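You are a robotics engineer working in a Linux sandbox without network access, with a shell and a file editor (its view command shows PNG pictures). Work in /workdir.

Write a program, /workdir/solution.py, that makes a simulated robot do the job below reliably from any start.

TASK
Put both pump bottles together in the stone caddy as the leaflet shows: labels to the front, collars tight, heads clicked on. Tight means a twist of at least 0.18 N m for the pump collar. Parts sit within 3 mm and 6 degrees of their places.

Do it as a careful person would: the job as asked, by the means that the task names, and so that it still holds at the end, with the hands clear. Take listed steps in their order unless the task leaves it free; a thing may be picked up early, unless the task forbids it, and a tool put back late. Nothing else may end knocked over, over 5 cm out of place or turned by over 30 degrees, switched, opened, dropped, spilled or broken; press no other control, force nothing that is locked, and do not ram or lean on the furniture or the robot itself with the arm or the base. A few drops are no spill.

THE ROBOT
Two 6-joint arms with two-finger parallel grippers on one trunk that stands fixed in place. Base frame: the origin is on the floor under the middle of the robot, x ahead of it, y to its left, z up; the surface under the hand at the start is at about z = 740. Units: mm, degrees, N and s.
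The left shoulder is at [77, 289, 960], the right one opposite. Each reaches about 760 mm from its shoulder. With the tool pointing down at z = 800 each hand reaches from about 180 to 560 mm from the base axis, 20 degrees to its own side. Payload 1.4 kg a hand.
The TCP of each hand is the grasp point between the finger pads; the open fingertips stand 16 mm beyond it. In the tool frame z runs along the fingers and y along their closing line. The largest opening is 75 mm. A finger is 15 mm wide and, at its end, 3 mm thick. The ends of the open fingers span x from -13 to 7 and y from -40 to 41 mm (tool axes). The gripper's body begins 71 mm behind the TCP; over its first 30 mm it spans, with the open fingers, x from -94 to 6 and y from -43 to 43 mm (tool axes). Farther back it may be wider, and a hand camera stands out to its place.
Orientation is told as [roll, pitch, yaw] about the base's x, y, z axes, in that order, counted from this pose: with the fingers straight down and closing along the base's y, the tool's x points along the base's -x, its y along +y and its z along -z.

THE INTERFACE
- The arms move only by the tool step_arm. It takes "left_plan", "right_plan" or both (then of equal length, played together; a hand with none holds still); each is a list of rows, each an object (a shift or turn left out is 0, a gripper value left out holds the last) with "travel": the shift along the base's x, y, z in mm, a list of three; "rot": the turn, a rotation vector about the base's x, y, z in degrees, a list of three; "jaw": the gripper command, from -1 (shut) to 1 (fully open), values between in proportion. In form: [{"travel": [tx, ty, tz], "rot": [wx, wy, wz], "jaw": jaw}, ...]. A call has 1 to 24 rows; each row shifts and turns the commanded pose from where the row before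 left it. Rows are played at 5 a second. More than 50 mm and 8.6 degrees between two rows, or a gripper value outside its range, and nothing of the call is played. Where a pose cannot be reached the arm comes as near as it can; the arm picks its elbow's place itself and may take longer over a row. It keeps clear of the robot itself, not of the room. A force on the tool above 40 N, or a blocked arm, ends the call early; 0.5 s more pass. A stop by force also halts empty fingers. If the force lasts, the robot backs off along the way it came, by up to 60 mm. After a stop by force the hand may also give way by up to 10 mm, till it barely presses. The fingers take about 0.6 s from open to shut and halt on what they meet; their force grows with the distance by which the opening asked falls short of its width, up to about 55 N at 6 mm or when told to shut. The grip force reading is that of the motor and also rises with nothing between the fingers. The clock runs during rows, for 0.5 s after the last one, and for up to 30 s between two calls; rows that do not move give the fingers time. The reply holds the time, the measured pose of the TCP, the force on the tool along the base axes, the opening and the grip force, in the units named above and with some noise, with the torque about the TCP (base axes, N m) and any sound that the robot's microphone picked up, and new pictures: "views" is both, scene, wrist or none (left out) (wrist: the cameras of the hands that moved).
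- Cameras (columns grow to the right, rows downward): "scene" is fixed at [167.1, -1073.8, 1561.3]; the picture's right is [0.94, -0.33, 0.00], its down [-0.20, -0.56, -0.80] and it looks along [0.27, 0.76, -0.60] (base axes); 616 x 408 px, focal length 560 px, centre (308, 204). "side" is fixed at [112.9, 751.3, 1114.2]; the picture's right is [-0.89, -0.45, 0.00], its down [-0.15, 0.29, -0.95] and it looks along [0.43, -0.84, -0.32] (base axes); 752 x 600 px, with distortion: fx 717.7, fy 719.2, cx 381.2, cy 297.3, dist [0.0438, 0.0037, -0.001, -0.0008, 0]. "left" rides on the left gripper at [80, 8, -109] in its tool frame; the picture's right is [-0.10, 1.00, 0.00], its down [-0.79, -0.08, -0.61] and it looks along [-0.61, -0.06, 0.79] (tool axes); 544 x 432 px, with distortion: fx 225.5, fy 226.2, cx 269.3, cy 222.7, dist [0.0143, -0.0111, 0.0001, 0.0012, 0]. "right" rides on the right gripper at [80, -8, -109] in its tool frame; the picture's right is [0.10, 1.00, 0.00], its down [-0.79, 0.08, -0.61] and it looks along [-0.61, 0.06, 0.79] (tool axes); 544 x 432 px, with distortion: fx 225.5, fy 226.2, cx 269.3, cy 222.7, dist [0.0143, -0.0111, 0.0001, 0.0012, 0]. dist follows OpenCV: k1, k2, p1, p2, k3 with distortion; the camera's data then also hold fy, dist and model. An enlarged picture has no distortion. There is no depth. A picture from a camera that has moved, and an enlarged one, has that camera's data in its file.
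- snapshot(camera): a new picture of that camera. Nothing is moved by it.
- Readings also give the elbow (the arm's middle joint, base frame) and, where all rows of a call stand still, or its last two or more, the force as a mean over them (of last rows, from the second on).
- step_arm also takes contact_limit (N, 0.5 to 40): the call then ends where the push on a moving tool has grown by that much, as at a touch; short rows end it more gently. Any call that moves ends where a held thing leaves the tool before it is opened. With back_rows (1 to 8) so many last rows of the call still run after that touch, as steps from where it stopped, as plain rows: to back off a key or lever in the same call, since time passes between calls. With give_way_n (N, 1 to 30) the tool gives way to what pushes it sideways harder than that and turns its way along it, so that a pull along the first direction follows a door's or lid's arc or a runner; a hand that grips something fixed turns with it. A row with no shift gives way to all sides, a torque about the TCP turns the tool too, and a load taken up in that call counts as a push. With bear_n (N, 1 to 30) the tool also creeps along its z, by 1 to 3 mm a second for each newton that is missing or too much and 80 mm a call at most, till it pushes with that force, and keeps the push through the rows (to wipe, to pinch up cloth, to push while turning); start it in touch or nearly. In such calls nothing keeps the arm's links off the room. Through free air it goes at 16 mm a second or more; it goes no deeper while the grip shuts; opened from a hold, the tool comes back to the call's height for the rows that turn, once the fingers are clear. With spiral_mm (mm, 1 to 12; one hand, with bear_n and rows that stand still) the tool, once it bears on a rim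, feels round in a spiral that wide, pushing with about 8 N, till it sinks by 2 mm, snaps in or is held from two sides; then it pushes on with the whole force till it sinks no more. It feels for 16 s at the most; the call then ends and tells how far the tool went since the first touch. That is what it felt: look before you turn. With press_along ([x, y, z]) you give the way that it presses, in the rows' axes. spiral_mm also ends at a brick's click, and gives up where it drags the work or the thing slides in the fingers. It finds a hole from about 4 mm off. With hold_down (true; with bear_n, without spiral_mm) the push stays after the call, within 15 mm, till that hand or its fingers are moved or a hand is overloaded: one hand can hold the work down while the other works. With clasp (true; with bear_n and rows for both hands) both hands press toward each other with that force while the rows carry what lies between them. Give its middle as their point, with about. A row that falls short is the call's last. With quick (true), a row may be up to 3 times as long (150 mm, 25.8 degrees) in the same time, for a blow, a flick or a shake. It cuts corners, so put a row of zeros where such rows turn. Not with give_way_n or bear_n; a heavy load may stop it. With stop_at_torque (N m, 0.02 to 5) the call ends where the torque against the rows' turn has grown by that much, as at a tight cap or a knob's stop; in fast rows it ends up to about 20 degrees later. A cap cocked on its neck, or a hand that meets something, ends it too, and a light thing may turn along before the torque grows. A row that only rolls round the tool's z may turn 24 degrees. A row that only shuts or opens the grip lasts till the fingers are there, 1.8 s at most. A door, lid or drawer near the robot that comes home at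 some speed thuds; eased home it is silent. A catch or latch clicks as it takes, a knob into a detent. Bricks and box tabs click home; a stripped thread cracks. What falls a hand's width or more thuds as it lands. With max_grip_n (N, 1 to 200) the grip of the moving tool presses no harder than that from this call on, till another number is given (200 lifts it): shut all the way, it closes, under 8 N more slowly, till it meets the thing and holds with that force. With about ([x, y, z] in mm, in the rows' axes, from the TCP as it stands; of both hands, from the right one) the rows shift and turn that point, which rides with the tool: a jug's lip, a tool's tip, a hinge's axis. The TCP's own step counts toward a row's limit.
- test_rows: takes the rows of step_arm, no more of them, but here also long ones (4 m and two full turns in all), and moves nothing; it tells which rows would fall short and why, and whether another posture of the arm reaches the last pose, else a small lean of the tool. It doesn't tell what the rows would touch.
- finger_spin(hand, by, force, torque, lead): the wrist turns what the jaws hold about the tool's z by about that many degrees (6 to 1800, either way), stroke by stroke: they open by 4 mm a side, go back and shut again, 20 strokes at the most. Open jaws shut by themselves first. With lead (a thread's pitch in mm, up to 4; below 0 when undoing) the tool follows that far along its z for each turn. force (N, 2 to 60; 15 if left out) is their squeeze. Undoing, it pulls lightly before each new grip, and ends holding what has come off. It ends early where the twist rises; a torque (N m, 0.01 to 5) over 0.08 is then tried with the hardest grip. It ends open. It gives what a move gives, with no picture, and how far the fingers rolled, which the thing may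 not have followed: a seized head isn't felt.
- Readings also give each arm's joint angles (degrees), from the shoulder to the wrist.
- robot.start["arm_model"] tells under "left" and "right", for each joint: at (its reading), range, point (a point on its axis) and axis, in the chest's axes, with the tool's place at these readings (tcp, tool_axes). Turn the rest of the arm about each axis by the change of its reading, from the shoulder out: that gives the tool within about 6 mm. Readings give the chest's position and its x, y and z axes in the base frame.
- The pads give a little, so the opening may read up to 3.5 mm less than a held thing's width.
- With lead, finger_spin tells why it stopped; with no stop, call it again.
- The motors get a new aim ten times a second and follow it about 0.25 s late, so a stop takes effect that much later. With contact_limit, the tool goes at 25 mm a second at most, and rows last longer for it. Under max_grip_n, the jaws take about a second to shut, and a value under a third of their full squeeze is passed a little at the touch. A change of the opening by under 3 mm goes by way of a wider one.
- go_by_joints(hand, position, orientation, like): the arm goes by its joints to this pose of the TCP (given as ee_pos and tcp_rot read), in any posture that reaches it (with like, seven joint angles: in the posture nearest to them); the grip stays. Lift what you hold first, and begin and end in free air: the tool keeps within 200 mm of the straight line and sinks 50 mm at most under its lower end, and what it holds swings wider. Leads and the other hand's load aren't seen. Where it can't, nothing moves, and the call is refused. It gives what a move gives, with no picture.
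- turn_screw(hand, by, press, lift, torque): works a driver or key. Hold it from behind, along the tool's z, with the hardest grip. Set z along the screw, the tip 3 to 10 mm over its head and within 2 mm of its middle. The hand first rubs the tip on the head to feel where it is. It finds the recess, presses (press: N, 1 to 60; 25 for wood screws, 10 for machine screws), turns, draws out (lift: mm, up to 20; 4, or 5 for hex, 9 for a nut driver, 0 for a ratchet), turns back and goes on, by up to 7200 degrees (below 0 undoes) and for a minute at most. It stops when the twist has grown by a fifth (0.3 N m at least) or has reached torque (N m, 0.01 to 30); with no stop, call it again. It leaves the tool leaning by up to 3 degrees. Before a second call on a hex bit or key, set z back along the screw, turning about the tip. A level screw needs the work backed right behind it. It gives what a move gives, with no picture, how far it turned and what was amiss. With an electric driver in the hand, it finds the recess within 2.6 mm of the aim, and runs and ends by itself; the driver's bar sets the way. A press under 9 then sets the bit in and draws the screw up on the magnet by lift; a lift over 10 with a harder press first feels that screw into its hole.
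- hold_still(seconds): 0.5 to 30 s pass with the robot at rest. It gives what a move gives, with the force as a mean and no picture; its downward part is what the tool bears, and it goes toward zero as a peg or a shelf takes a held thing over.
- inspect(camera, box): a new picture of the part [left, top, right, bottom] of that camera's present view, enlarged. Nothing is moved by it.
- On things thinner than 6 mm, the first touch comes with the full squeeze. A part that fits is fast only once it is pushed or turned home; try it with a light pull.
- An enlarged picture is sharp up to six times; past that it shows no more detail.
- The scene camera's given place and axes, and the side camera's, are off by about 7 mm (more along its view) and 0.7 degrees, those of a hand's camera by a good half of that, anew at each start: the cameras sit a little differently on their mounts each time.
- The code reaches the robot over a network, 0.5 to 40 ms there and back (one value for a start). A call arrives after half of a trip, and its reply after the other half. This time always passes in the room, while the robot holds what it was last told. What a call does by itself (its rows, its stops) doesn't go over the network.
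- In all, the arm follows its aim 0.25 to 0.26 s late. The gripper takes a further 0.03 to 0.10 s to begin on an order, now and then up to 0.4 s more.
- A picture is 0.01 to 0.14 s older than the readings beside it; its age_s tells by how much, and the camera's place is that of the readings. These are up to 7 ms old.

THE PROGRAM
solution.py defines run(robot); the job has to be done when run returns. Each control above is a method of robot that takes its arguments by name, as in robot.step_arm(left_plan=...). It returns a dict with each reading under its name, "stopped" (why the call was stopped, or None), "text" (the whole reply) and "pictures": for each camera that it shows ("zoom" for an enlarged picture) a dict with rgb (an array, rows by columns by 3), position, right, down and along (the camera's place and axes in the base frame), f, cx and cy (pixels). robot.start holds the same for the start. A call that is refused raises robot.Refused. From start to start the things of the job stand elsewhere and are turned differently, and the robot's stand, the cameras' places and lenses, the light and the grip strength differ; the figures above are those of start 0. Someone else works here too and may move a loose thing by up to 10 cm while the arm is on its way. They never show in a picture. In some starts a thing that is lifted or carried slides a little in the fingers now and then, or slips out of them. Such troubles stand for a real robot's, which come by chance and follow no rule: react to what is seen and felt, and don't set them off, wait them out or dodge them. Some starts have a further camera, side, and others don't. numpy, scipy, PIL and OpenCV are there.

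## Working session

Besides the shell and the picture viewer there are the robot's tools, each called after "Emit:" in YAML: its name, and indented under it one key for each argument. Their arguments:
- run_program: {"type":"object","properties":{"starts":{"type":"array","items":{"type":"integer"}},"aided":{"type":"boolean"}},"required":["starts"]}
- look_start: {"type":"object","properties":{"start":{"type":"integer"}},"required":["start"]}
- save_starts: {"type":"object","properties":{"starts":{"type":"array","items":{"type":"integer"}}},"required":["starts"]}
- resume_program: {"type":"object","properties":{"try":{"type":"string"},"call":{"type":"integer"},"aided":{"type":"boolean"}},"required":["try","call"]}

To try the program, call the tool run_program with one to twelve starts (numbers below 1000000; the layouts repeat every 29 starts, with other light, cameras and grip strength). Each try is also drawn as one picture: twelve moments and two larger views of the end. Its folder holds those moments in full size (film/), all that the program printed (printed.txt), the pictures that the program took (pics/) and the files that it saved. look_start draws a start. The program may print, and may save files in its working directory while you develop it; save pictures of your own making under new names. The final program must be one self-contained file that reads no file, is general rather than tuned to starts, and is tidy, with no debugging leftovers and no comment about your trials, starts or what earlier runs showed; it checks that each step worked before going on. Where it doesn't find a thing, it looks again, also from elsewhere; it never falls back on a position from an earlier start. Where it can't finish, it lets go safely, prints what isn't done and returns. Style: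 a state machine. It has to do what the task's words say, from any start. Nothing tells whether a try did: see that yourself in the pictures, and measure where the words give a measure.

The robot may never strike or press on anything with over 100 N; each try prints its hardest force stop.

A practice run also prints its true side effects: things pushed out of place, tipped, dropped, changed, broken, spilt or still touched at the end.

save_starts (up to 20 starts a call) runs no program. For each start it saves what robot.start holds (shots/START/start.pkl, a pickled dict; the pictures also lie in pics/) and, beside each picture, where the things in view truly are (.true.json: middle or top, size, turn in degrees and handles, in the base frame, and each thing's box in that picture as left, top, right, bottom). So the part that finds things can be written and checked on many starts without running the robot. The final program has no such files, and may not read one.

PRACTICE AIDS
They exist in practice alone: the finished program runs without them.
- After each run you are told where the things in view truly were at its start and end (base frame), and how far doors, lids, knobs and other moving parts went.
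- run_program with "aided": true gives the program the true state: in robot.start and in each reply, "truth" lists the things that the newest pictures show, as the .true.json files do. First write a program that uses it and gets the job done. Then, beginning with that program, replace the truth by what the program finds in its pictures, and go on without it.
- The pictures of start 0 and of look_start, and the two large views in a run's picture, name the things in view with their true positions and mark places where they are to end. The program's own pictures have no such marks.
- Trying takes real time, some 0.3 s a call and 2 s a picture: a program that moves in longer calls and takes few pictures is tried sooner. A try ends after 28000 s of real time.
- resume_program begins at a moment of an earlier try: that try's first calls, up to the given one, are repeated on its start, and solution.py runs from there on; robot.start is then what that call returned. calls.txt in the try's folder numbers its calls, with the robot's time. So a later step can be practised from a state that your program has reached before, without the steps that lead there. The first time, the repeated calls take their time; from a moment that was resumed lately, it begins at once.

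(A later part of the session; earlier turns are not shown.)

Emit:
run_program:
  starts: [65,1011,3,4]
  aided: true

```text
start 65: the program ran to its end; ended at 399 s after 385 calls; force stops 0; side effects: none; picture: runs/036_start65/film.png
truly, at the start (base frame, mm): stone caddy middle [509.0, -169.0, 756.0], turned 80.0 degrees; hand wash bottle middle [533.0, 81.0, 794.0], turned -89.0 degrees; pump barrel middle [711.0, -344.0, 752.0], turned -10.0 degrees; pump spring middle [354.0, -362.0, 753.0], turned -109.0 degrees; pump piston middle [512.0, -520.0, 764.0], turned -93.0 degrees; dish soap bottle middle [606.0, 48.0, 794.0], turned -103.0 degrees; pump barrel middle [576.0, -526.0, 752.0], turned -9.0 degrees; pump spring middle [479.0, -329.0, 753.0], turned 130.0 degrees; pump piston middle [723.0, -219.0, 764.0], turned -164.0 degrees; pump collar middle [472.0, -8.0, 755.0], turned -40.0 degrees; pump head middle [367.0, 167.0, 752.0], turned 11.0 degrees; pump collar middle [405.0, 32.0, 755.0], turned -89.0 degrees; pump head middle [536.0, 176.0, 752.0], turned -116.0 degrees; pump stand middle [622.0, -365.0, 778.0], turned -90.0 degrees
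truly, at the end (base frame, mm): stone caddy middle [509.0, -169.0, 756.0], turned 79.0 degrees; hand wash bottle middle [499.0, -220.0, 802.0], turned 77.0 degrees; pump barrel middle [440.0, -585.0, 751.0], turned -41.0 degrees; pump spring middle [354.0, -362.0, 753.0], turned -109.0 degrees; pump piston middle [512.0, -520.0, 764.0], turned -93.0 degrees; dish soap bottle middle [519.0, -118.0, 802.0], turned 80.0 degrees; pump barrel middle [575.0, -526.0, 751.0], turned -9.0 degrees; pump spring middle [479.0, -329.0, 753.0], turned 130.0 degrees; pump piston middle [460.0, 172.0, 764.0], turned -162.0 degrees; pump collar middle [472.0, -8.0, 755.0], turned -40.0 degrees; pump head middle [367.0, 167.0, 752.0], turned 11.0 degrees; pump collar middle [405.0, 32.0, 755.0], turned -89.0 degrees; pump head middle [536.0, 176.0, 752.0], turned -116.0 degrees; pump stand middle [622.0, -366.0, 778.0], turned -90.0 degrees
Setback in insert: the green does not go in.
Not done: the barrel is not in place on the amber side; the spring is not in place on the amber side; the piston is not in place on the amber side; the collar is not in place on the amber side; the head is not in place on the amber side; the barrel is not in place on the green side; the spring is not in place on the green side; the piston is not in place on the green side; the collar is not in place on the green side; the head is not in place on the green side.

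start 1011: the program ran to its end; ended at 299 s after 316 calls; force stops 0; side effects: none; picture: runs/036_start1011/film.png
truly, at the start (base frame, mm): stone caddy middle [528.0, -166.0, 756.0], turned 42.0 degrees; hand wash bottle middle [651.0, 52.0, 794.0], turned 73.0 degrees; pump barrel middle [324.0, -343.0, 752.0], turned 6.0 degrees; pump spring middle [404.0, -20.0, 753.0], turned 127.0 degrees; pump piston middle [389.0, -137.0, 764.0], turned -44.0 degrees; dish soap bottle middle [476.0, 32.0, 794.0], turned -77.0 degrees; pump barrel middle [409.0, -442.0, 752.0], turned -25.0 degrees; pump spring middle [652.0, -342.0, 753.0], turned -26.0 degrees; pump piston middle [388.0, -304.0, 764.0], turned -83.0 degrees; pump collar middle [346.0, -4.0, 755.0], turned -66.0 degrees; pump head middle [360.0, 178.0, 752.0], turned -80.0 degrees; pump collar middle [322.0, 75.0, 755.0], turned -103.0 degrees; pump head middle [469.0, 271.0, 752.0], turned -108.0 degrees; pump stand middle [572.0, -365.0, 778.0], turned -90.0 degrees
truly, at the end (base frame, mm): stone caddy middle [529.0, -166.0, 756.0], turned 42.0 degrees; hand wash bottle middle [491.0, -201.0, 802.0], turned 41.0 degrees; pump barrel middle [324.0, -343.0, 752.0], turned 6.0 degrees; pump spring middle [404.0, -20.0, 753.0], turned 127.0 degrees; pump piston middle [389.0, -137.0, 764.0], turned -44.0 degrees; dish soap bottle middle [567.0, -131.0, 802.0], turned 44.0 degrees; pump barrel middle [409.0, -442.0, 752.0], turned -25.0 degrees; pump spring middle [480.0, -423.0, 753.0], turned -29.0 degrees; pump piston middle [388.0, -304.0, 764.0], turned -83.0 degrees; pump collar middle [346.0, -4.0, 755.0], turned -66.0 degrees; pump head middle [360.0, 178.0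, 752.0], turned -80.0 degrees; pump collar middle [322.0, 75.0, 755.0], turned -103.0 degrees; pump head middle [469.0, 271.0, 752.0], turned -108.0 degrees; pump stand middle [572.0, -365.0, 778.0], turned -90.0 degrees
Setback in insert: the right arm does not reach.
Setback in insert: the amber does not go in.
Not done: the barrel is not in place on the amber side; the spring is not in place on the amber side; the piston is not in place on the amber side; the collar is not in place on the amber side; the head is not in place on the amber side; the barrel is not in place on the green side; the spring is not in place on the green side; the piston is not in place on the green side; the collar is not in place on the green side; the head is not in place on the green side.

start 3: the program ran to its end; ended at 375 s after 416 calls; force stops 0; side effects: none; picture: runs/036_start3/film.png
truly, at the start (base frame, mm): stone caddy middle [436.0, -164.0, 756.0], turned -100.0 degrees; hand wash bottle middle [540.0, 73.0, 794.0], turned -48.0 degrees; pump barrel middle [704.0, -369.0, 752.0], turned 164.0 degrees; pump spring middle [398.0, -343.0, 753.0], turned 76.0 degrees; pump piston middle [556.0, -578.0, 764.0], turned 12.0 degrees; dish soap bottle middle [583.0, 197.0, 794.0], turned -106.0 degrees; pump barrel middle [353.0, -462.0, 751.0], turned 18.0 degrees; pump spring middle [291.0, -450.0, 753.0], turned -45.0 degrees; pump piston middle [347.0, -345.0, 764.0], turned -124.0 degrees; pump collar middle [398.0, -10.0, 755.0], turned -117.0 degrees; pump head middle [327.0, 97.0, 752.0], turned -51.0 degrees; pump collar middle [422.0, 69.0, 755.0], turned -59.0 degrees; pump head middle [350.0, 211.0, 752.0], turned -81.0 degrees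; pump stand middle [572.0, -365.0, 778.0], turned -90.0 degrees
truly, at the end (base frame, mm): stone caddy middle [435.0, -163.0, 756.0], turned -103.0 degrees; hand wash bottle middle [447.0, -113.0, 802.0], turned -105.0 degrees; pump barrel middle [326.0, -25.0, 751.0], turned -169.0 degrees; pump spring middle [398.0, -343.0, 753.0], turned 76.0 degrees; pump piston middle [556.0, -578.0, 764.0], turned 12.0 degrees; dish soap bottle middle [423.0, -214.0, 802.0], turned -103.0 degrees; pump barrel middle [353.0, -462.0, 751.0], turned 18.0 degrees; pump spring middle [291.0, -450.0, 753.0], turned -45.0 degrees; pump piston middle [347.0, -345.0, 764.0], turned -124.0 degrees; pump collar middle [398.0, -10.0, 755.0], turned -117.0 degrees; pump head middle [327.0, 97.0, 752.0], turned -51.0 degrees; pump collar middle [422.0, 69.0, 755.0], turned -59.0 degrees; pump head middle [350.0, 211.0, 752.0], turned -81.0 degrees; pump stand middle [572.0, -365.0, 778.0], turned -90.0 degrees
Setback in insert: the green does not go in.
Setback in insert: the green does not go in.
Setback in insert: the green does not go in.
Not done: the barrel is not in place on the amber side; the spring is not in place on the amber side; the piston is not in place on the amber side; the collar is not in place on the amber side; the head is not in place on the amber side; the barrel is not in place on the green side; the spring is not in place on the green side; the piston is not in place on the green side; the collar is not in place on the green side; the head is not in place on the green side.

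start 4: the program ran to its end; ended at 215 s after 225 calls; force stops 0; side effects: none; picture: runs/036_start4/film.png
truly, at the start (base frame, mm): stone caddy middle [581.0, 34.0, 756.0], turned 9.0 degrees; hand wash bottle middle [604.0, 161.0, 794.0], turned -51.0 degrees; pump barrel middle [346.0, -279.0, 753.0], turned -69.0 degrees; pump spring middle [446.0, -7.0, 753.0], turned 123.0 degrees; pump piston middle [569.0, -389.0, 764.0], turned -22.0 degrees; dish soap bottle middle [664.0, 295.0, 794.0], turned -113.0 degrees; pump barrel middle [574.0, -148.0, 752.0], turned -34.0 degrees; pump spring middle [398.0, 11.0, 753.0], turned 81.0 degrees; pump piston middle [414.0, -152.0, 764.0], turned -177.0 degrees; pump collar middle [488.0, 213.0, 755.0], turned 12.0 degrees; pump head middle [546.0, 296.0, 752.0], turned -126.0 degrees; pump collar middle [407.0, 152.0, 755.0], turned -14.0 degrees; pump head middle [425.0, 356.0, 752.0], turned -111.0 degrees
truly, at the end (base frame, mm): stone caddy middle [579.0, 32.0, 756.0], turned 7.0 degrees; hand wash bottle middle [527.0, 25.0, 802.0], turned 6.0 degrees; pump barrel middle [346.0, -279.0, 753.0], turned -69.0 degrees; pump spring middle [446.0, -7.0, 753.0], turned 123.0 degrees; pump piston middle [569.0, -389.0, 764.0], turned -22.0 degrees; dish soap bottle middle [630.0, 38.0, 802.0], turned 9.0 degrees; pump barrel middle [574.0, -148.0, 752.0], turned -34.0 degrees; pump spring middle [398.0, 11.0, 753.0], turned 81.0 degrees; pump piston middle [414.0, -152.0, 764.0], turned -177.0 degrees; pump collar middle [488.0, 213.0, 755.0], turned 12.0 degrees; pump head middle [546.0, 296.0, 752.0], turned -126.0 degrees; pump collar middle [407.0, 152.0, 755.0], turned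 -14.0 degrees; pump head middle [425.0, 356.0, 752.0], turned -111.0 degrees
Not done: the barrel is not in place on the amber side; the spring is not in place on the amber side; the piston is not in place on the amber side; the collar is not in place on the amber side; the head is not in place on the amber side; the barrel is not in place on the green side; the spring is not in place on the green side; the piston is not in place on the green side; the collar is not in place on the green side; the head is not in place on the green side.
```

```bash
cd /workdir && grep -n "== insert" runs/036_start3/log.txt | head; grep -n "== insert" -A70 runs/036_start3/log.txt | grep -v "LETTERS\|caddy" | cut -c1-165 | head -75
```

```text
184:[96 t79 c31] == insert
294:[152 t135 c34] == insert
418:[224 t199 c39] == insert
551:[296 t266 c44] == insert
718:[389 t350 c52] == insert
184:[96 t79 c31] == insert
185-[97 t80 c31]     left 1 rows [ 1.2 -0.6 -3.6]  -> [447.2 -98.6 888.1] F [-2.3  2.5 -1.5] T [0.02, -0.02, 0.01] gap 31.4 53.2  left joints allow a turn about the 
188-[98 t80 c31]   fit 61 left amber m0.92 s0.87 x0 step [-0.   0.1 -0.  -0.   0.1  0. ] scale 2.5
189-[98 t80 c31]        amber at [ 448.6 -117.4  840. ] tilt 0.6 yaw -100.3 TRUE d=[ 5.6 -5.4  0. ] tilt 1 yaw -100.0
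190-[99 t80 c31]     left 1 rows [ 0.2  0.2 -1.1]  -> [446.7 -98.8 885.2] F [ 7.2 -8.   0.3] T [0.05, 0.06, -0.04] gap 31.4 53.0  left joints allow a turn about the 
191-[100 t81 c31]     left 1 rows [ 0.3 -0.   0.3]  -> [446.8 -98.6 884.6] F [ 2.3 -2.   0.5] T [0.02, 0.0, 0.03] gap 31.4 53.1  left joints allow a turn about the t
192-[101 t82 c31]     left 1 rows [ 0.3 -0.1  0.6]  -> [447.5 -98.6 885.8] F [ 2.8 -3.7 -0.1] T [0.0, 0.02, 0.0] gap 31.4 53.1  left joints allow a turn about the to
193-[102 t83 c31]     left 1 rows [-0.  -0.1 -5.9]  -> [448.5 -99.4 882.1] F [-5.7  6.6 -1.6] T [-0.07, -0.04, 0.03] gap 31.4 53.1  left joints allow a turn about th
196-[103 t83 c31]   fit 63 left amber m0.91 s0.87 x0 step [ 0.  0. -0. -0.  0.  0.] scale 2.8
197-[103 t83 c31]        amber at [ 450.5 -119.4  833.8] tilt 0.4 yaw -100.3 TRUE d=[ 6.5 -5.4 -0.2] tilt 0 yaw -100.0
200-[104 t83 c31]   fit 65 scene amber m0.96 s0.81 x4 step [ 0.7 -0.9  2.7  0.  -0.  -0. ] scale 2.4
201-[104 t83 c31]        amber at [ 448.6 -119.2  835.2] tilt 0.4 yaw -100.4 TRUE d=[ 4.6 -5.2  1.2] tilt 0 yaw -100.0
204-[105 t83 c31]   fit 67 side amber m0.91 s0.87 x0 step [-0.6  0.4 -0.3 -0.   0.1 -0.1] scale 3.0
205-[105 t83 c31]        amber at [ 448.9 -119.4  835.5] tilt 0.3 yaw -100.4 TRUE d=[ 4.9 -5.4  1.5] tilt 0 yaw -100.0
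206-[106 t84 c31]     left 1 rows [ 0.5  0.  -5.1]  -> [448.1 -98.3 877.6] F [ 0.2 -1.   0.6] T [0.05, 0.05, 0.03] gap 31.4 52.9  left joints allow a turn about the 
207-[107 t84 c31]     left 1 rows [ 0.1 -0.3 -0.8]  -> [448.8 -98.8 875.8] F [-0.8  1.1  0.4] T [0.05, 0.06, 0.01] gap 31.4 52.8  left joints allow a turn about the 
208-[107 t84 c31] FAULT yaw 6
209-[108 t86 c31]     left 4 rows [ 0.1  0.  -0.3]  -> [448.4 -98.6 873.1] F [ 2.5 -3.3 -0.4] T [0.01, 0.03, -0.01] gap 31.4 52.8  left joints allow a turn about the
210-[109 t86 c31]     left 1 rows [ 0.1 -0.1  0.9]  -> [448.4 -99.1 873.4] F [ 0.8 -0.8 -2.2] T [-0.02, -0.01, 0.03] gap 31.4 52.9  left joints allow a turn about th
211-[110 t87 c31]     left 1 rows [0.1 0.1 0.8]  -> [448.8 -98.4 874.7] F [ 1.9 -2.5 -0.4] T [0.04, 0.02, 0.02] gap 31.4 53.4  left joints allow a turn about the too
212-[111 t90 c31]     left 12 rows [-0.1 -0.2 -8.7]  -> [448.4 -99.2 870.4] F [-1.   1.2  1.9] T [0.01, 0.0, 0.07] gap 31.4 53.0  left joints allow a turn about the 
213-[112 t92 c31]     left 4 rows [-0.3 -0.2  9.8]  -> [ 448.7 -100.2  877.9] F [-3.4  3.7 -1.2] T [-0.03, 0.0, -0.01] gap 31.4 53.2  left joints allow a turn about 
216-[113 t92 c31]   fit 69 side amber m0.94 s0.86 x0 step [-3.4  1.3 -1.   0.2  0.8  0.2] scale 2.9
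217-[113 t92 c31]        amber at [ 450.2 -120.   831.6] tilt 0.8 yaw -100.3 TRUE d=[ 4.2 -7.   1.6] tilt 0 yaw -100.0
220-[114 t92 c31]   fit 71 scene amber m0.96 s0.80 x6 step [-2.1 -0.3 -1.2 -0.6  0.1  0. ] scale 2.5
221-[114 t92 c32]        amber at [ 451.  -118.9  831.1] tilt 0.8 yaw -100.5 TRUE d=[ 5.  -5.9  1.1] tilt 0 yaw -100.0
224-[115 t92 c32]   fit 73 left amber m0.94 s0.87 x3 step [ 1.1  0.3 -0.6  0.1 -0.5 -0. ] scale 2.8
225-[115 t92 c32]        amber at [ 450.7 -118.4  831.4] tilt 0.4 yaw -100.6 TRUE d=[ 4.7 -5.4  1.4] tilt 0 yaw -100.0
226-[116 t92 c32]     left 1 rows [-0.9 -0.7 -3.1]  -> [446.9 -99.3 873.1] F [ 3.6 -3.3  0.5] T [0.02, 0.04, 0.0] gap 31.4 52.9  left joints allow a turn about the t
227-[117 t93 c32]     left 1 rows [ 0.3 -0.3  0.3]  -> [447.3 -99.5 873.4] F [-1.   0.8 -1.3] T [0.04, -0.02, 0.03] gap 31.4 52.9  left joints allow a turn about the
228-[117 t93 c32] FAULT yaw 6
229-[118 t94 c32]     left 4 rows [ 0.4 -0.1 -0. ]  -> [ 447.4 -100.7  873.8] F [ 4.2 -5.6  1.1] T [0.04, 0.06, 0.02] gap 31.4 52.9  left joints allow a turn about t
230-[119 t95 c32]     left 1 rows [ 0.2  0.3 -0.1]  -> [ 447.6 -100.   873.6] F [ 2.2 -2.3 -0.8] T [0.03, 0.04, 0.07] gap 31.4 52.8  left joints allow a turn about t
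231-[120 t101 c32]     left 24 rows [ 0.1  0.  -7.5]  -> [ 448.3 -100.   870.5] F [-4.5  4.1  2.1] T [0.01, 0.03, 0.0] gap 31.4 53.2  left joints allow a turn about 
232-[121 t102 c32]     left 4 rows [-0.2 -0.2 10.1]  -> [ 447.3 -100.1  877. ] F [-4.4  5.6 -1. ] T [0.04, 0.0, -0.02] gap 31.4 53.0  left joints allow a turn about 
235-[122 t102 c32]   fit 75 side amber m0.81 s0.86 x0 step [-1.8  0.6 -0.4  0.   0.2 -0.3] scale 2.9
236-[122 t102 c32]        amber at [ 449.1 -119.1  830.3] tilt 0.1 yaw -101.2 TRUE d=[ 4.1 -6.1  1.3] tilt 0 yaw -101.0
239-[123 t102 c32]   fit 77 scene amber m0.91 s0.79 x1 step [-0.9 -0.4 -0.7 -0.4 -0.   0.1] scale 2.5
240-[123 t102 c32]        amber at [ 449.4 -118.8  830.1] tilt 0.2 yaw -101.3 TRUE d=[ 4.4 -5.8  1.1] tilt 0 yaw -101.0
243-[124 t102 c32]   fit 79 left amber m0.94 s0.86 x1 step [ 0.7  0.5 -0.4  0.2 -0.3  0.2] scale 2.8
244-[124 t102 c32]        amber at [ 449.  -118.4  830.1] tilt 0.3 yaw -101.2 TRUE d=[ 4.  -5.4  1.1] tilt 0 yaw -101.0
245-[125 t103 c32]     left 1 rows [-0.2 -0.4 -3.4]  -> [ 447.  -100.8  874.7] F [-5.9  7.5 -1.3] T [-0.03, -0.01, -0.08] gap 31.4 53.5  left joints allow a turn abo
246-[126 t104 c32]     left 1 rows [ 0.2  0.2 -0.6]  -> [ 447.5 -100.5  874.5] F [-2.1  3.5 -1.1] T [-0.03, 0.02, -0.01] gap 31.4 53.1  left joints allow a turn abou
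247-[127 t104 c32]     left 1 rows [-0.   0.  -0.5]  -> [ 447.9 -100.1  873.4] F [-2.3  3.1 -0.1] T [-0.01, 0.01, 0.04] gap 31.4 53.0  left joints allow a turn about
248-[127 t104 c32] FAULT yaw 6
249-[128 t106 c32]     left 4 rows [ 0.   0.  -0.3]  -> [448.4 -99.7 871.7] F [ 2.1 -4.1  0.6] T [0.04, 0.02, 0.0] gap 31.4 53.3  left joints allow a turn about the 
250-[129 t106 c32]     left 1 rows [-0.3 -0.1  0.5]  -> [ 448.1 -100.4  873.4] F [-1.6  1.2 -0.4] T [0.03, -0.02, 0.03] gap 31.4 52.8  left joints allow a turn about
251-[130 t112 c32]     left 24 rows [-0.2  0.1 -7.7]  -> [448.5 -99.9 866.8] F [ 1.6 -1.5  1.6] T [0.03, 0.02, 0.07] gap 31.4 52.3  left joints allow a turn about th
252-[131 t115 c32]     left 12 rows [-0.  0. -9.]  -> [ 448.5 -100.1  856.3] F [-3.7  4.7 -1.4] T [-0.01, -0.04, 0.0] gap 31.5 53.1  left joints allow a turn about t
253-[132 t118 c32]     left 12 rows [-0.   0.  -7.5]  -> [ 449.  -100.3  850.6] F [-3.3  4.  -0.1] T [0.01, -0.03, 0.01] gap 31.5 52.8  left joints allow a turn abou
254-[133 t118 c32]     left 1 rows [0 0 0]  -> [ 448.5 -100.7  850.8] F [0.5 0.8 1. ] T [-0.01, -0.04, 0.0] gap 45.7 0.1  left joints allow a turn about the tool's z
--
294:[152 t135 c34] == insert
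295-[153 t136 c34]     left 1 rows [ 1.  -1.1 -4.3]  -> [ 433.  -201.7  887.3] F [-3.   4.3 -0.3] T [0.01, -0.02, 0.01] gap 31.9 53.0  left joints allow a turn about
298-[154 t136 c34]   fit 94 left green m0.89 s0.89 x1 step [-0.1 -0.  -0.  -0.3  0.4  0. ] scale 2.7
299-[154 t136 c34]        green at [ 430.9 -220.9  844.4] tilt 0.1 yaw -100.2 TRUE d=[ 5.9 -4.9  2.4] tilt 1 yaw -100.0
300-[155 t137 c34]     left 1 rows [-0.4  0.9 -4.7]  -> [ 432.9 -200.6  881.2] F [ 6.  -9.1  0.1] T [0.05, 0.07, 0.01] gap 31.9 52.8  left joints allow a turn about 
301-[156 t138 c34]     left 1 rows [ 0.  -0.2 -6.1]  -> [ 432.9 -200.9  875.6] F [-6.4  8.5 -0.4] T [-0.01, 0.0, 0.05] gap 31.9 52.5  left joints allow a turn about 
304-[157 t138 c34]   fit 96 left green m0.90 s0.88 x1 step [-0.  -0.  -0.  -0.2  0.4 -0. ] scale 2.8
305-[157 t138 c34]        green at [ 430.6 -220.   832.9] tilt 0.5 yaw -100.7 TRUE d=[ 5.6 -5.   1.9] tilt 1 yaw -100.0
307-[158 t138 c34]   fit 98 scene green m0.97 s0.85 x5 step [-0.1 -2.1 -1.9 -0.5  0.8 -0. ] scale 2.9
308-[158 t138 c34]        green at [ 430.1 -221.6  832.4] tilt 1.0 yaw -100.7 TRUE d=[ 5.1 -6.6  1.4] tilt 1 yaw -100.0
310-[159 t138 c34]   fit 100 side green m0.83 s0.83 x1 step [ 0.  -0.3  0.1  0.3 -0.2 -0.1] scale 3.8
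311-[159 t138 c34]        green at [ 429.8 -221.3  832.3] tilt 0.8 yaw -100.7 TRUE d=[ 4.8 -6.3  1.3] tilt 1 yaw -100.0
312-[160 t139 c34]     left 1 rows [-0.3  1.3 -3.2]  -> [ 432.  -199.4  870.5] F [ 2.7 -4.7 -0.6] T [0.06, 0.02, 0.03] gap 31.9 52.8  left joints allow a turn about 
313-[161 t140 c34]     left 1 rows [ 0.2 -0.2  0.6]  -> [ 432.1 -199.3  870.3] F [ 3.  -3.5 -0.4] T [0.07, 0.03, 0.04] gap 31.9 53.0  left joints allow a turn about 
314-[162 t140 c34]     left 1 rows [ 0.2 -0.2  0.7]  -> [ 432.2 -199.4  870.6] F [ 0.6  0.  -1.3] T [0.01, -0.01, 0.01] gap 31.9 53.0  left joints allow a turn about
315-[163 t141 c35]     left 1 rows [ 0.2 -0.1  0.6]  -> [ 432.8 -199.8  871.6] F [ 0.3 -0.3 -1.8] T [-0.01, 0.0, 0.04] gap 31.9 52.8  left joints allow a turn about 
316-[163 t141 c35] FAULT yaw -8
317-[164 t142 c35]     left 4 rows [-0.8  0.   0.3]  -> [ 431.9 -200.8  873.8] F [-6.   7.6 -1.2] T [-0.07, 0.0, 0.01] gap 31.9 53.2  left joints allow a turn about 
318-[165 t143 c35]     left 1 rows [-0.   0.3 -0.7]  -> [ 432.1 -200.   873.2] F [-2.5  3.  -0.5] T [-0.01, 0.0, 0.0] gap 31.9 52.9  left joints allow a turn about t
319-[166 t144 c35]     left 1 rows [-0.1  0.1 -0.4]  -> [ 432.1 -200.1  873.3] F [-1.3  2.6 -0.1] T [-0.01, 0.01, 0.01] gap 31.9 53.1  left joints allow a turn about
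320-[167 t145 c35]     left 1 rows [-0.1  0.1 -0.5]  -> [ 432.3 -200.3  873.1] F [-2.3  2.9 -0.6] T [-0.02, -0.05, -0.02] gap 31.9 52.4  left joints allow a turn abo
321-[168 t148 c35]     left 12 rows [-0.2  0.2 -9.4]  -> [ 433.  -202.4  869.6] F [-1.5  1.   4.6] T [0.11, 0.1, 0.01] gap 31.9 53.1  left joints allow a turn about 
322-[169 t149 c35]     left 4 rows [ 0.7 -0.1 12.2]  -> [ 431.8 -200.4  874.3] F [ 6.4 -9.1  0. ] T [0.08, 0.07, 0.04] gap 31.9 52.9  left joints allow a turn about 
```

```bash
cd /workdir && dev/B
```

```text
2727 lines
```

Emit:
run_program:
  starts: [116,117,118,119,120,121,122,123,124,125,126,127]

```text
start 116: the program ran to its end; ended at 737 s after 581 calls; force stops 0; side effects: none; picture: runs/037_start116/film.png
truly, at the start (base frame, mm): stone caddy middle [503.0, -45.0, 756.0], turned -111.0 degrees; hand wash bottle middle [620.0, 161.0, 794.0], turned -94.0 degrees; pump barrel middle [330.0, -395.0, 751.0], turned -19.0 degrees; pump spring middle [547.0, -380.0, 753.0], turned 36.0 degrees; pump piston middle [497.0, -222.0, 764.0], turned 51.0 degrees; dish soap bottle middle [575.0, 246.0, 794.0], turned -108.0 degrees; pump barrel middle [344.0, -174.0, 752.0], turned 158.0 degrees; pump spring middle [696.0, -201.0, 753.0], turned -99.0 degrees; pump piston middle [694.0, -71.0, 764.0], turned 157.0 degrees; pump collar middle [323.0, 46.0, 755.0], turned -71.0 degrees; pump head middle [487.0, 177.0, 752.0], turned 162.0 degrees; pump collar middle [380.0, 134.0, 755.0], turned -58.0 degrees; pump head middle [388.0, 331.0, 752.0], turned -85.0 degrees; pump stand middle [572.0, -265.0, 778.0], turned -90.0 degrees
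truly, at the end (base frame, mm): stone caddy middle [503.0, -45.0, 756.0], turned -111.0 degrees; hand wash bottle middle [522.0, 3.0, 802.0], turned -112.0 degrees; pump barrel middle [522.0, 3.0, 815.0], turned 91.0 degrees; pump spring middle [521.0, 3.0, 843.0], turned -2.0 degrees; pump piston middle [522.0, 3.0, 880.0], turned 55.0 degrees; dish soap bottle middle [484.0, -94.0, 802.0], turned -112.0 degrees; pump barrel middle [485.0, -94.0, 815.0], turned 67.0 degrees; pump spring middle [485.0, -96.0, 843.0], turned -11.0 degrees; pump piston middle [485.0, -94.0, 880.0], turned 82.0 degrees; pump collar middle [484.0, -94.0, 858.0], turned -66.0 degrees; pump head middle [475.0, -90.0, 906.0], turned -112.0 degrees; pump collar middle [522.0, 3.0, 858.0], turned -91.0 degrees; pump head middle [512.0, 7.0, 906.0], turned -111.0 degrees; pump stand middle [572.0, -265.0, 778.0], turned -90.0 degrees
Both pump bottles are put together.

start 117: the program ran to its end; ended at 790 s after 659 calls; force stops 0; side effects: none; picture: runs/037_start117/film.png
truly, at the start (base frame, mm): stone caddy middle [570.0, -203.0, 756.0], turned -25.0 degrees; hand wash bottle middle [532.0, 21.0, 794.0], turned -113.0 degrees; pump barrel middle [714.0, -546.0, 752.0], turned 27.0 degrees; pump spring middle [499.0, -538.0, 753.0], turned 172.0 degrees; pump piston middle [401.0, -444.0, 764.0], turned -16.0 degrees; dish soap bottle middle [558.0, 150.0, 794.0], turned -90.0 degrees; pump barrel middle [394.0, -223.0, 752.0], turned -24.0 degrees; pump spring middle [397.0, -572.0, 753.0], turned -63.0 degrees; pump piston middle [567.0, -642.0, 764.0], turned 4.0 degrees; pump collar middle [416.0, -25.0, 755.0], turned -73.0 degrees; pump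 head middle [453.0, 141.0, 752.0], turned -102.0 degrees; pump collar middle [454.0, 72.0, 755.0], turned -74.0 degrees; pump head middle [562.0, 219.0, 752.0], turned -74.0 degrees; pump stand middle [622.0, -415.0, 778.0], turned -90.0 degrees
truly, at the end (base frame, mm): stone caddy middle [570.0, -203.0, 756.0], turned -25.0 degrees; hand wash bottle middle [522.0, -181.0, 802.0], turned -26.0 degrees; pump barrel middle [522.0, -181.0, 815.0], turned 37.0 degrees; pump spring middle [616.0, -224.0, 843.0], turned -158.0 degrees; pump piston middle [617.0, -224.0, 880.0], turned 80.0 degrees; dish soap bottle middle [617.0, -224.0, 802.0], turned -26.0 degrees; pump barrel middle [617.0, -224.0, 815.0], turned 52.0 degrees; pump spring middle [522.0, -181.0, 843.0], turned -108.0 degrees; pump piston middle [522.0, -181.0, 880.0], turned -5.0 degrees; pump collar middle [522.0, -181.0, 858.0], turned -71.0 degrees; pump head middle [518.0, -190.0, 906.0], turned -26.0 degrees; pump collar middle [617.0, -224.0, 858.0], turned -73.0 degrees; pump head middle [612.0, -233.0, 906.0], turned -25.0 degrees
Both pump bottles are put together.

start 118: the program ran to its end; ended at 774 s after 620 calls; force stops 0; side effects: none; picture: runs/037_start118/film.png
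truly, at the start (base frame, mm): stone caddy middle [521.0, -40.0, 756.0], turned -95.0 degrees; hand wash bottle middle [498.0, 114.0, 794.0], turned -58.0 degrees; pump barrel middle [509.0, -424.0, 752.0], turned 115.0 degrees; pump spring middle [317.0, -153.0, 753.0], turned -68.0 degrees; pump piston middle [499.0, -198.0, 764.0], turned -121.0 degrees; dish soap bottle middle [645.0, 193.0, 794.0], turned -63.0 degrees; pump barrel middle [394.0, -159.0, 751.0], turned -14.0 degrees; pump spring middle [617.0, 3.0, 753.0], turned 69.0 degrees; pump piston middle [671.0, -201.0, 764.0], turned -8.0 degrees; pump collar middle [321.0, 49.0, 755.0], turned -84.0 degrees; pump head middle [410.0, 271.0, 752.0], turned 163.0 degrees; pump collar middle [349.0, 183.0, 755.0], turned -100.0 degrees; pump head middle [537.0, 350.0, 752.0], turned -55.0 degrees; pump stand middle [572.0, -265.0, 778.0], turned -90.0 degrees
truly, at the end (base frame, mm): stone caddy middle [521.0, -40.0, 756.0], turned -95.0 degrees; hand wash bottle middle [525.0, 12.0, 802.0], turned -96.0 degrees; pump barrel middle [516.0, -92.0, 815.0], turned 59.0 degrees; pump piston middle [525.0, 12.0, 880.0], turned -147.0 degrees; dish soap bottle middle [516.0, -92.0, 802.0], turned -96.0 degrees; pump barrel middle [525.0, 12.0, 815.0], turned 102.0 degrees; pump spring middle [518.0, -92.0, 843.0], turned 69.0 degrees; pump piston middle [517.0, -92.0, 880.0], turned -22.0 degrees; pump collar middle [525.0, 12.0, 858.0], turned -93.0 degrees; pump head middle [506.0, -91.0, 906.0], turned -95.0 degrees; pump collar middle [516.0, -92.0, 858.0], turned -179.0 degrees; pump head middle [515.0, 13.0, 906.0], turned -95.0 degrees; pump stand middle [572.0, -265.0, 778.0], turned -90.0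 degrees
Setback in approach: the spring is not between the fingers.
Setback in approach: the spring is not where it was.
Both pump bottles are put together.

start 119: the program ran to its end; ended at 724 s after 579 calls; force stops 0; side effects: none; picture: runs/037_start119/film.png
truly, at the start (base frame, mm): stone caddy middle [436.0, -164.0, 756.0], turned -100.0 degrees; hand wash bottle middle [540.0, 73.0, 794.0], turned -48.0 degrees; pump barrel middle [704.0, -369.0, 752.0], turned 164.0 degrees; pump spring middle [398.0, -343.0, 753.0], turned 76.0 degrees; pump piston middle [556.0, -578.0, 764.0], turned 12.0 degrees; dish soap bottle middle [583.0, 197.0, 794.0], turned -106.0 degrees; pump barrel middle [353.0, -462.0, 751.0], turned 18.0 degrees; pump spring middle [291.0, -450.0, 753.0], turned -45.0 degrees; pump piston middle [347.0, -345.0, 764.0], turned -124.0 degrees; pump collar middle [398.0, -10.0, 755.0], turned -117.0 degrees; pump head middle [327.0, 97.0, 752.0], turned -51.0 degrees; pump collar middle [422.0, 69.0, 755.0], turned -59.0 degrees; pump head middle [350.0, 211.0, 752.0], turned -81.0 degrees; pump stand middle [572.0, -365.0, 778.0], turned -90.0 degrees
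truly, at the end (base frame, mm): stone caddy middle [436.0, -164.0, 756.0], turned -100.0 degrees; hand wash bottle middle [445.0, -113.0, 802.0], turned -101.0 degrees; pump barrel middle [427.0, -215.0, 815.0], turned 70.0 degrees; pump spring middle [446.0, -112.0, 843.0], turned 103.0 degrees; pump piston middle [428.0, -216.0, 880.0], turned -40.0 degrees; dish soap bottle middle [427.0, -216.0, 802.0], turned -101.0 degrees; pump barrel middle [445.0, -113.0, 815.0], turned 56.0 degrees; pump spring middle [428.0, -215.0, 843.0], turned -19.0 degrees; pump piston middle [446.0, -113.0, 880.0], turned -146.0 degrees; pump collar middle [445.0, -113.0, 858.0], turned -151.0 degrees; pump head middle [435.0, -111.0, 906.0], turned -101.0 degrees; pump collar middle [427.0, -216.0, 858.0], turned 161.0 degrees; pump head middle [417.0, -214.0, 906.0], turned -100.0 degrees; pump stand middle [572.0, -365.0, 778.0], turned -90.0 degrees
Both pump bottles are put together.

start 120: the program ran to its end; ended at 849 s after 673 calls; force stops 0; side effects: none; picture: runs/037_start120/film.png
truly, at the start (base frame, mm): stone caddy middle [581.0, 34.0, 756.0], turned 9.0 degrees; hand wash bottle middle [604.0, 161.0, 794.0], turned -51.0 degrees; pump barrel middle [346.0, -279.0, 753.0], turned -69.0 degrees; pump spring middle [446.0, -7.0, 753.0], turned 123.0 degrees; pump piston middle [569.0, -389.0, 764.0], turned -22.0 degrees; dish soap bottle middle [664.0, 295.0, 794.0], turned -113.0 degrees; pump barrel middle [574.0, -148.0, 752.0], turned -34.0 degrees; pump spring middle [398.0, 11.0, 753.0], turned 81.0 degrees; pump piston middle [414.0, -152.0, 764.0], turned -177.0 degrees; pump collar middle [488.0, 213.0, 755.0], turned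 12.0 degrees; pump head middle [546.0, 296.0, 752.0], turned -126.0 degrees; pump collar middle [407.0, 152.0, 755.0], turned -14.0 degrees; pump head middle [425.0, 356.0, 752.0], turned -111.0 degrees; pump stand middle [622.0, -215.0, 778.0], turned -90.0 degrees
truly, at the end (base frame, mm): stone caddy middle [581.0, 34.0, 756.0], turned 9.0 degrees; hand wash bottle middle [529.0, 25.0, 802.0], turned 8.0 degrees; pump barrel middle [530.0, 26.0, 815.0], turned 51.0 degrees; pump spring middle [632.0, 42.0, 843.0], turned 176.0 degrees; pump piston middle [530.0, 26.0, 880.0], turned 58.0 degrees; dish soap bottle middle [632.0, 42.0, 802.0], turned 8.0 degrees; pump barrel middle [632.0, 42.0, 815.0], turned 109.0 degrees; pump spring middle [530.0, 25.0, 843.0], turned 70.0 degrees; pump piston middle [632.0, 42.0, 880.0], turned -108.0 degrees; pump collar middle [529.0, 25.0, 858.0], turned -73.0 degrees; pump head middle [634.0, 32.0, 906.0], turned 9.0 degrees; pump collar middle [632.0, 42.0, 858.0], turned -37.0 degrees; pump head middle [532.0, 15.0, 906.0], turned 9.0 degrees
Both pump bottles are put together.

start 121: the program ran to its end; ended at 798 s after 625 calls; force stops 0; side effects: none; picture: runs/037_start121/film.png
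truly, at the start (base frame, mm): stone caddy middle [550.0, -92.0, 756.0], turned -70.0 degrees; hand wash bottle middle [492.0, 79.0, 794.0], turned 7.0 degrees; pump barrel middle [608.0, -444.0, 752.0], turned 49.0 degrees; pump spring middle [481.0, -345.0, 753.0], turned 129.0 degrees; pump piston middle [408.0, -219.0, 764.0], turned -96.0 degrees; dish soap bottle middle [668.0, 198.0, 794.0], turned 111.0 degrees; pump barrel middle [407.0, -159.0, 752.0], turned 117.0 degrees; pump spring middle [662.0, -137.0, 753.0], turned 104.0 degrees; pump piston middle [365.0, -402.0, 764.0], turned 44.0 degrees; pump collar middle [381.0, -43.0, 755.0], turned 155.0 degrees; pump head middle [494.0, 185.0, 752.0], turned -60.0 degrees; pump collar middle [412.0, 124.0, 755.0], turned 112.0 degrees; pump head middle [447.0, 315.0, 752.0], turned -112.0 degrees; pump stand middle [622.0, -315.0, 778.0], turned -90.0 degrees
truly, at the end (base frame, mm): stone caddy middle [550.0, -92.0, 756.0], turned -70.0 degrees; hand wash bottle middle [532.0, -43.0, 802.0], turned -71.0 degrees; pump barrel middle [568.0, -141.0, 815.0], turned 45.0 degrees; pump spring middle [570.0, -141.0, 843.0], turned 96.0 degrees; pump piston middle [569.0, -141.0, 880.0], turned -30.0 degrees; dish soap bottle middle [568.0, -141.0, 802.0], turned -70.0 degrees; pump barrel middle [532.0, -43.0, 815.0], turned 82.0 degrees; pump spring middle [533.0, -43.0, 843.0], turned -149.0 degrees; pump piston middle [532.0, -43.0, 880.0], turned 119.0 degrees; pump collar middle [532.0, -43.0, 858.0], turned 52.0 degrees; pump head middle [559.0, -145.0, 906.0], turned -70.0 degrees; pump collar middle [568.0, -141.0, 858.0], turned 85.0 degrees; pump head middle [522.0, -47.0, 906.0], turned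 -69.0 degrees; pump stand middle [622.0, -315.0, 778.0], turned -90.0 degrees
Setback in approach: the collar is not where it was.
Both pump bottles are put together.

start 122: the program ran to its end; ended at 809 s after 648 calls; force stops 0; side effects: none; picture: runs/037_start122/film.png
truly, at the start (base frame, mm): stone caddy middle [490.0, -134.0, 756.0], turned -170.0 degrees; hand wash bottle middle [502.0, 54.0, 794.0], turned 103.0 degrees; pump barrel middle [791.0, -299.0, 752.0], turned 52.0 degrees; pump spring middle [519.0, -447.0, 753.0], turned -13.0 degrees; pump piston middle [414.0, -443.0, 764.0], turned -76.0 degrees; dish soap bottle middle [733.0, 151.0, 794.0], turned -107.0 degrees; pump barrel middle [417.0, -517.0, 751.0], turned 29.0 degrees; pump spring middle [404.0, 8.0, 753.0], turned 42.0 degrees; pump piston middle [655.0, -102.0, 764.0], turned 11.0 degrees; pump collar middle [431.0, 62.0, 755.0], turned 14.0 degrees; pump head middle [590.0, 248.0, 752.0], turned -66.0 degrees; pump collar middle [522.0, 160.0, 755.0], turned -95.0 degrees; pump head middle [385.0, 243.0, 752.0], turned -106.0 degrees; pump stand middle [622.0, -315.0, 778.0], turned -90.0 degrees
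truly, at the end (base frame, mm): stone caddy middle [490.0, -134.0, 756.0], turned -170.0 degrees; hand wash bottle middle [541.0, -125.0, 802.0], turned -171.0 degrees; pump barrel middle [542.0, -125.0, 815.0], turned 34.0 degrees; pump spring middle [543.0, -126.0, 843.0], turned 2.0 degrees; pump piston middle [542.0, -125.0, 880.0], turned -137.0 degrees; dish soap bottle middle [439.0, -143.0, 802.0], turned -171.0 degrees; pump barrel middle [439.0, -142.0, 815.0], turned 65.0 degrees; pump spring middle [439.0, -143.0, 843.0], turned 79.0 degrees; pump piston middle [439.0, -143.0, 880.0], turned -93.0 degrees; pump collar middle [541.0, -125.0, 858.0], turned -2.0 degrees; pump head middle [540.0, -115.0, 906.0], turned -171.0 degrees; pump collar middle [439.0, -143.0, 858.0], turned -68.0 degrees; pump head middle [437.0, -132.0, 906.0], turned -171.0 degrees; pump stand middle [621.0, -322.0, 778.0], turned -90.0 degrees
Both pump bottles are put together.

start 123: the program ran to its end; ended at 873 s after 693 calls; force stops 0; side effects: none; picture: runs/037_start123/film.png
truly, at the start (base frame, mm): stone caddy middle [509.0, -169.0, 756.0], turned 80.0 degrees; hand wash bottle middle [533.0, 81.0, 794.0], turned -89.0 degrees; pump barrel middle [711.0, -344.0, 752.0], turned -10.0 degrees; pump spring middle [354.0, -362.0, 753.0], turned -109.0 degrees; pump piston middle [512.0, -520.0, 764.0], turned -93.0 degrees; dish soap bottle middle [606.0, 48.0, 794.0], turned -103.0 degrees; pump barrel middle [576.0, -526.0, 752.0], turned -9.0 degrees; pump spring middle [479.0, -329.0, 753.0], turned 130.0 degrees; pump piston middle [723.0, -219.0, 764.0], turned -164.0 degrees; pump collar middle [472.0, -8.0, 755.0], turned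 -40.0 degrees; pump head middle [367.0, 167.0, 752.0], turned 11.0 degrees; pump collar middle [405.0, 32.0, 755.0], turned -89.0 degrees; pump head middle [536.0, 176.0, 752.0], turned -116.0 degrees; pump stand middle [622.0, -365.0, 778.0], turned -90.0 degrees
truly, at the end (base frame, mm): stone caddy middle [509.0, -169.0, 756.0], turned 80.0 degrees; hand wash bottle middle [500.0, -221.0, 802.0], turned 79.0 degrees; pump barrel middle [517.0, -119.0, 815.0], turned 33.0 degrees; pump spring middle [516.0, -120.0, 843.0], turned -58.0 degrees; pump piston middle [517.0, -119.0, 880.0], turned -62.0 degrees; dish soap bottle middle [518.0, -118.0, 802.0], turned 78.0 degrees; pump barrel middle [499.0, -221.0, 815.0], turned 138.0 degrees; pump spring middle [499.0, -222.0, 843.0], turned 104.0 degrees; pump piston middle [500.0, -221.0, 880.0], turned -124.0 degrees; pump collar middle [500.0, -221.0, 858.0], turned -105.0 degrees; pump head middle [528.0, -121.0, 906.0], turned 79.0 degrees; pump collar middle [518.0, -118.0, 858.0], turned -143.0 degrees; pump head middle [510.0, -223.0, 906.0], turned 80.0 degrees
Both pump bottles are put together.

start 124: the program ran to its end; ended at 710 s after 569 calls; force stops 0; side effects: none; picture: runs/037_start124/film.png
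truly, at the start (base frame, mm): stone caddy middle [466.0, -25.0, 756.0], turned 172.0 degrees; hand wash bottle middle [521.0, 123.0, 794.0], turned -59.0 degrees; pump barrel middle [443.0, -374.0, 751.0], turned 57.0 degrees; pump spring middle [451.0, -182.0, 753.0], turned 83.0 degrees; pump piston middle [575.0, -158.0, 764.0], turned 86.0 degrees; dish soap bottle middle [572.0, 242.0, 794.0], turned -110.0 degrees; pump barrel middle [335.0, -335.0, 751.0], turned 152.0 degrees; pump spring middle [507.0, -165.0, 753.0], turned -143.0 degrees; pump piston middle [317.0, -227.0, 764.0], turned -19.0 degrees; pump collar middle [333.0, 92.0, 755.0], turned -64.0 degrees; pump head middle [430.0, 216.0, 752.0], turned 120.0 degrees; pump collar middle [343.0, 170.0, 755.0], turned -59.0 degrees; pump head middle [344.0, 331.0, 752.0], turned -123.0 degrees; pump stand middle [572.0, -265.0, 778.0], turned -90.0 degrees
truly, at the end (base frame, mm): stone caddy middle [466.0, -25.0, 756.0], turned 172.0 degrees; hand wash bottle middle [518.0, -32.0, 802.0], turned 170.0 degrees; pump barrel middle [415.0, -18.0, 815.0], turned 176.0 degrees; pump spring middle [416.0, -17.0, 843.0], turned 83.0 degrees; pump piston middle [519.0, -32.0, 880.0], turned 146.0 degrees; dish soap bottle middle [415.0, -18.0, 802.0], turned 171.0 degrees; pump barrel middle [518.0, -32.0, 815.0], turned 178.0 degrees; pump spring middle [519.0, -31.0, 843.0], turned -85.0 degrees; pump piston middle [416.0, -18.0, 880.0], turned -53.0 degrees; pump collar middle [415.0, -18.0, 858.0], turned -65.0 degrees; pump head middle [520.0, -22.0, 906.0], turned 172.0 degrees; pump collar middle [518.0, -32.0, 858.0], turned -139.0 degrees; pump head middle [417.0, -8.0, 906.0], turned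 171.0 degrees; pump stand middle [572.0, -265.0, 778.0], turned -90.0 degrees
Setback in tighten: the right hand was held back.
Both pump bottles are put together.

start 125: the program ran to its end; ended at 731 s after 569 calls; force stops 0; side effects: none; picture: runs/037_start125/film.png
truly, at the start (base frame, mm): stone caddy middle [514.0, -137.0, 756.0], turned -94.0 degrees; hand wash bottle middle [650.0, 68.0, 794.0], turned -49.0 degrees; pump barrel middle [505.0, -426.0, 752.0], turned -121.0 degrees; pump spring middle [363.0, -125.0, 753.0], turned 5.0 degrees; pump piston middle [628.0, -188.0, 764.0], turned -141.0 degrees; dish soap bottle middle [555.0, 156.0, 794.0], turned -70.0 degrees; pump barrel middle [369.0, -391.0, 751.0], turned 18.0 degrees; pump spring middle [599.0, -109.0, 753.0], turned -177.0 degrees; pump piston middle [412.0, -158.0, 764.0], turned -42.0 degrees; pump collar middle [401.0, 7.0, 755.0], turned -54.0 degrees; pump head middle [474.0, 189.0, 752.0], turned -157.0 degrees; pump collar middle [440.0, 105.0, 755.0], turned -50.0 degrees; pump head middle [579.0, 287.0, 752.0], turned -84.0 degrees; pump stand middle [622.0, -365.0, 778.0], turned -90.0 degrees
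truly, at the end (base frame, mm): stone caddy middle [514.0, -137.0, 756.0], turned -94.0 degrees; hand wash bottle middle [517.0, -85.0, 802.0], turned -95.0 degrees; pump barrel middle [510.0, -189.0, 815.0], turned 171.0 degrees; pump spring middle [517.0, -84.0, 843.0], turned -3.0 degrees; pump piston middle [511.0, -189.0, 880.0], turned 143.0 degrees; dish soap bottle middle [510.0, -189.0, 802.0], turned -95.0 degrees; pump barrel middle [517.0, -85.0, 815.0], turned 62.0 degrees; pump spring middle [510.0, -190.0, 843.0], turned 79.0 degrees; pump piston middle [518.0, -85.0, 880.0], turned -110.0 degrees; pump collar middle [517.0, -85.0, 858.0], turned -43.0 degrees; pump head middle [500.0, -188.0, 906.0], turned -94.0 degrees; pump collar middle [510.0, -189.0, 858.0], turned -147.0 degrees; pump head middle [507.0, -84.0, 906.0], turned -94.0 degrees; pump stand middle [622.0, -365.0, 778.0], turned -90.0 degrees
Both pump bottles are put together.

start 126: the program ran to its end; ended at 915 s after 726 calls; force stops 0; side effects: none; picture: runs/037_start126/film.png
truly, at the start (base frame, mm): stone caddy middle [575.0, 15.0, 756.0], turned -134.0 degrees; hand wash bottle middle [565.0, 234.0, 794.0], turned -48.0 degrees; pump barrel middle [455.0, -316.0, 752.0], turned 52.0 degrees; pump spring middle [704.0, -122.0, 753.0], turned -64.0 degrees; pump piston middle [401.0, -193.0, 764.0], turned -54.0 degrees; dish soap bottle middle [676.0, 285.0, 794.0], turned 69.0 degrees; pump barrel middle [472.0, -191.0, 752.0], turned 24.0 degrees; pump spring middle [357.0, -348.0, 753.0], turned -28.0 degrees; pump piston middle [414.0, -90.0, 764.0], turned 71.0 degrees; pump collar middle [406.0, 48.0, 755.0], turned 27.0 degrees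; pump head middle [453.0, 324.0, 752.0], turned -7.0 degrees; pump collar middle [424.0, 156.0, 755.0], turned -61.0 degrees; pump head middle [588.0, 327.0, 752.0], turned 133.0 degrees
truly, at the end (base frame, mm): stone caddy middle [575.0, 15.0, 756.0], turned -134.0 degrees; hand wash bottle middle [611.0, 52.0, 802.0], turned -134.0 degrees; pump barrel middle [539.0, -23.0, 815.0], turned 42.0 degrees; pump spring middle [611.0, 52.0, 843.0], turned -107.0 degrees; pump piston middle [539.0, -24.0, 880.0], turned -105.0 degrees; dish soap bottle middle [539.0, -23.0, 802.0], turned -134.0 degrees; pump barrel middle [610.0, 52.0, 815.0], turned 93.0 degrees; pump spring middle [538.0, -23.0, 843.0], turned -62.0 degrees; pump piston middle [611.0, 52.0, 880.0], turned 130.0 degrees; pump collar middle [610.0, 52.0, 858.0], turned -49.0 degrees; pump head middle [602.0, 60.0, 905.0], turned -133.0 degrees; pump collar middle [539.0, -23.0, 858.0], turned -98.0 degrees; pump head middle [531.0, -16.0, 906.0], turned -133.0 degrees
Both pump bottles are put together.

start 127: the program ran to its end; ended at 704 s after 549 calls; force stops 0; side effects: none; picture: runs/037_start127/film.png
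truly, at the start (base frame, mm): stone caddy middle [435.0, -167.0, 756.0], turned -74.0 degrees; hand wash bottle middle [414.0, 52.0, 794.0], turned -88.0 degrees; pump barrel middle [447.0, -15.0, 752.0], turned -76.0 degrees; pump spring middle [274.0, -335.0, 753.0], turned -95.0 degrees; pump piston middle [283.0, -285.0, 764.0], turned 162.0 degrees; dish soap bottle middle [472.0, 161.0, 794.0], turned -94.0 degrees; pump barrel middle [361.0, -411.0, 752.0], turned 124.0 degrees; pump spring middle [338.0, -482.0, 753.0], turned 106.0 degrees; pump piston middle [287.0, -444.0, 764.0], turned -166.0 degrees; pump collar middle [283.0, -95.0, 755.0], turned -77.0 degrees; pump head middle [459.0, 222.0, 752.0], turned -96.0 degrees; pump collar middle [339.0, 30.0, 755.0], turned 93.0 degrees; pump head middle [328.0, 150.0, 752.0], turned 172.0 degrees; pump stand middle [522.0, -365.0, 778.0], turned -90.0 degrees
truly, at the end (base frame, mm): stone caddy middle [435.0, -167.0, 756.0], turned -74.0 degrees; hand wash bottle middle [420.0, -117.0, 802.0], turned -74.0 degrees; pump barrel middle [450.0, -217.0, 815.0], turned 23.0 degrees; pump spring middle [449.0, -216.0, 843.0], turned -131.0 degrees; pump piston middle [420.0, -117.0, 880.0], turned 148.0 degrees; dish soap bottle middle [450.0, -216.0, 802.0], turned -75.0 degrees; pump barrel middle [420.0, -117.0, 815.0], turned 178.0 degrees; pump spring middle [420.0, -118.0, 843.0], turned -177.0 degrees; pump piston middle [450.0, -217.0, 880.0], turned 149.0 degrees; pump collar middle [450.0, -216.0, 858.0], turned 179.0 degrees; pump head middle [440.0, -220.0, 906.0], turned -74.0 degrees; pump collar middle [420.0, -117.0, 858.0], turned 79.0 degrees; pump head middle [410.0, -120.0, 907.0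], turned -73.0 degrees; pump stand middle [522.0, -365.0, 778.0], turned -90.0 degrees
Both pump bottles are put together.
```

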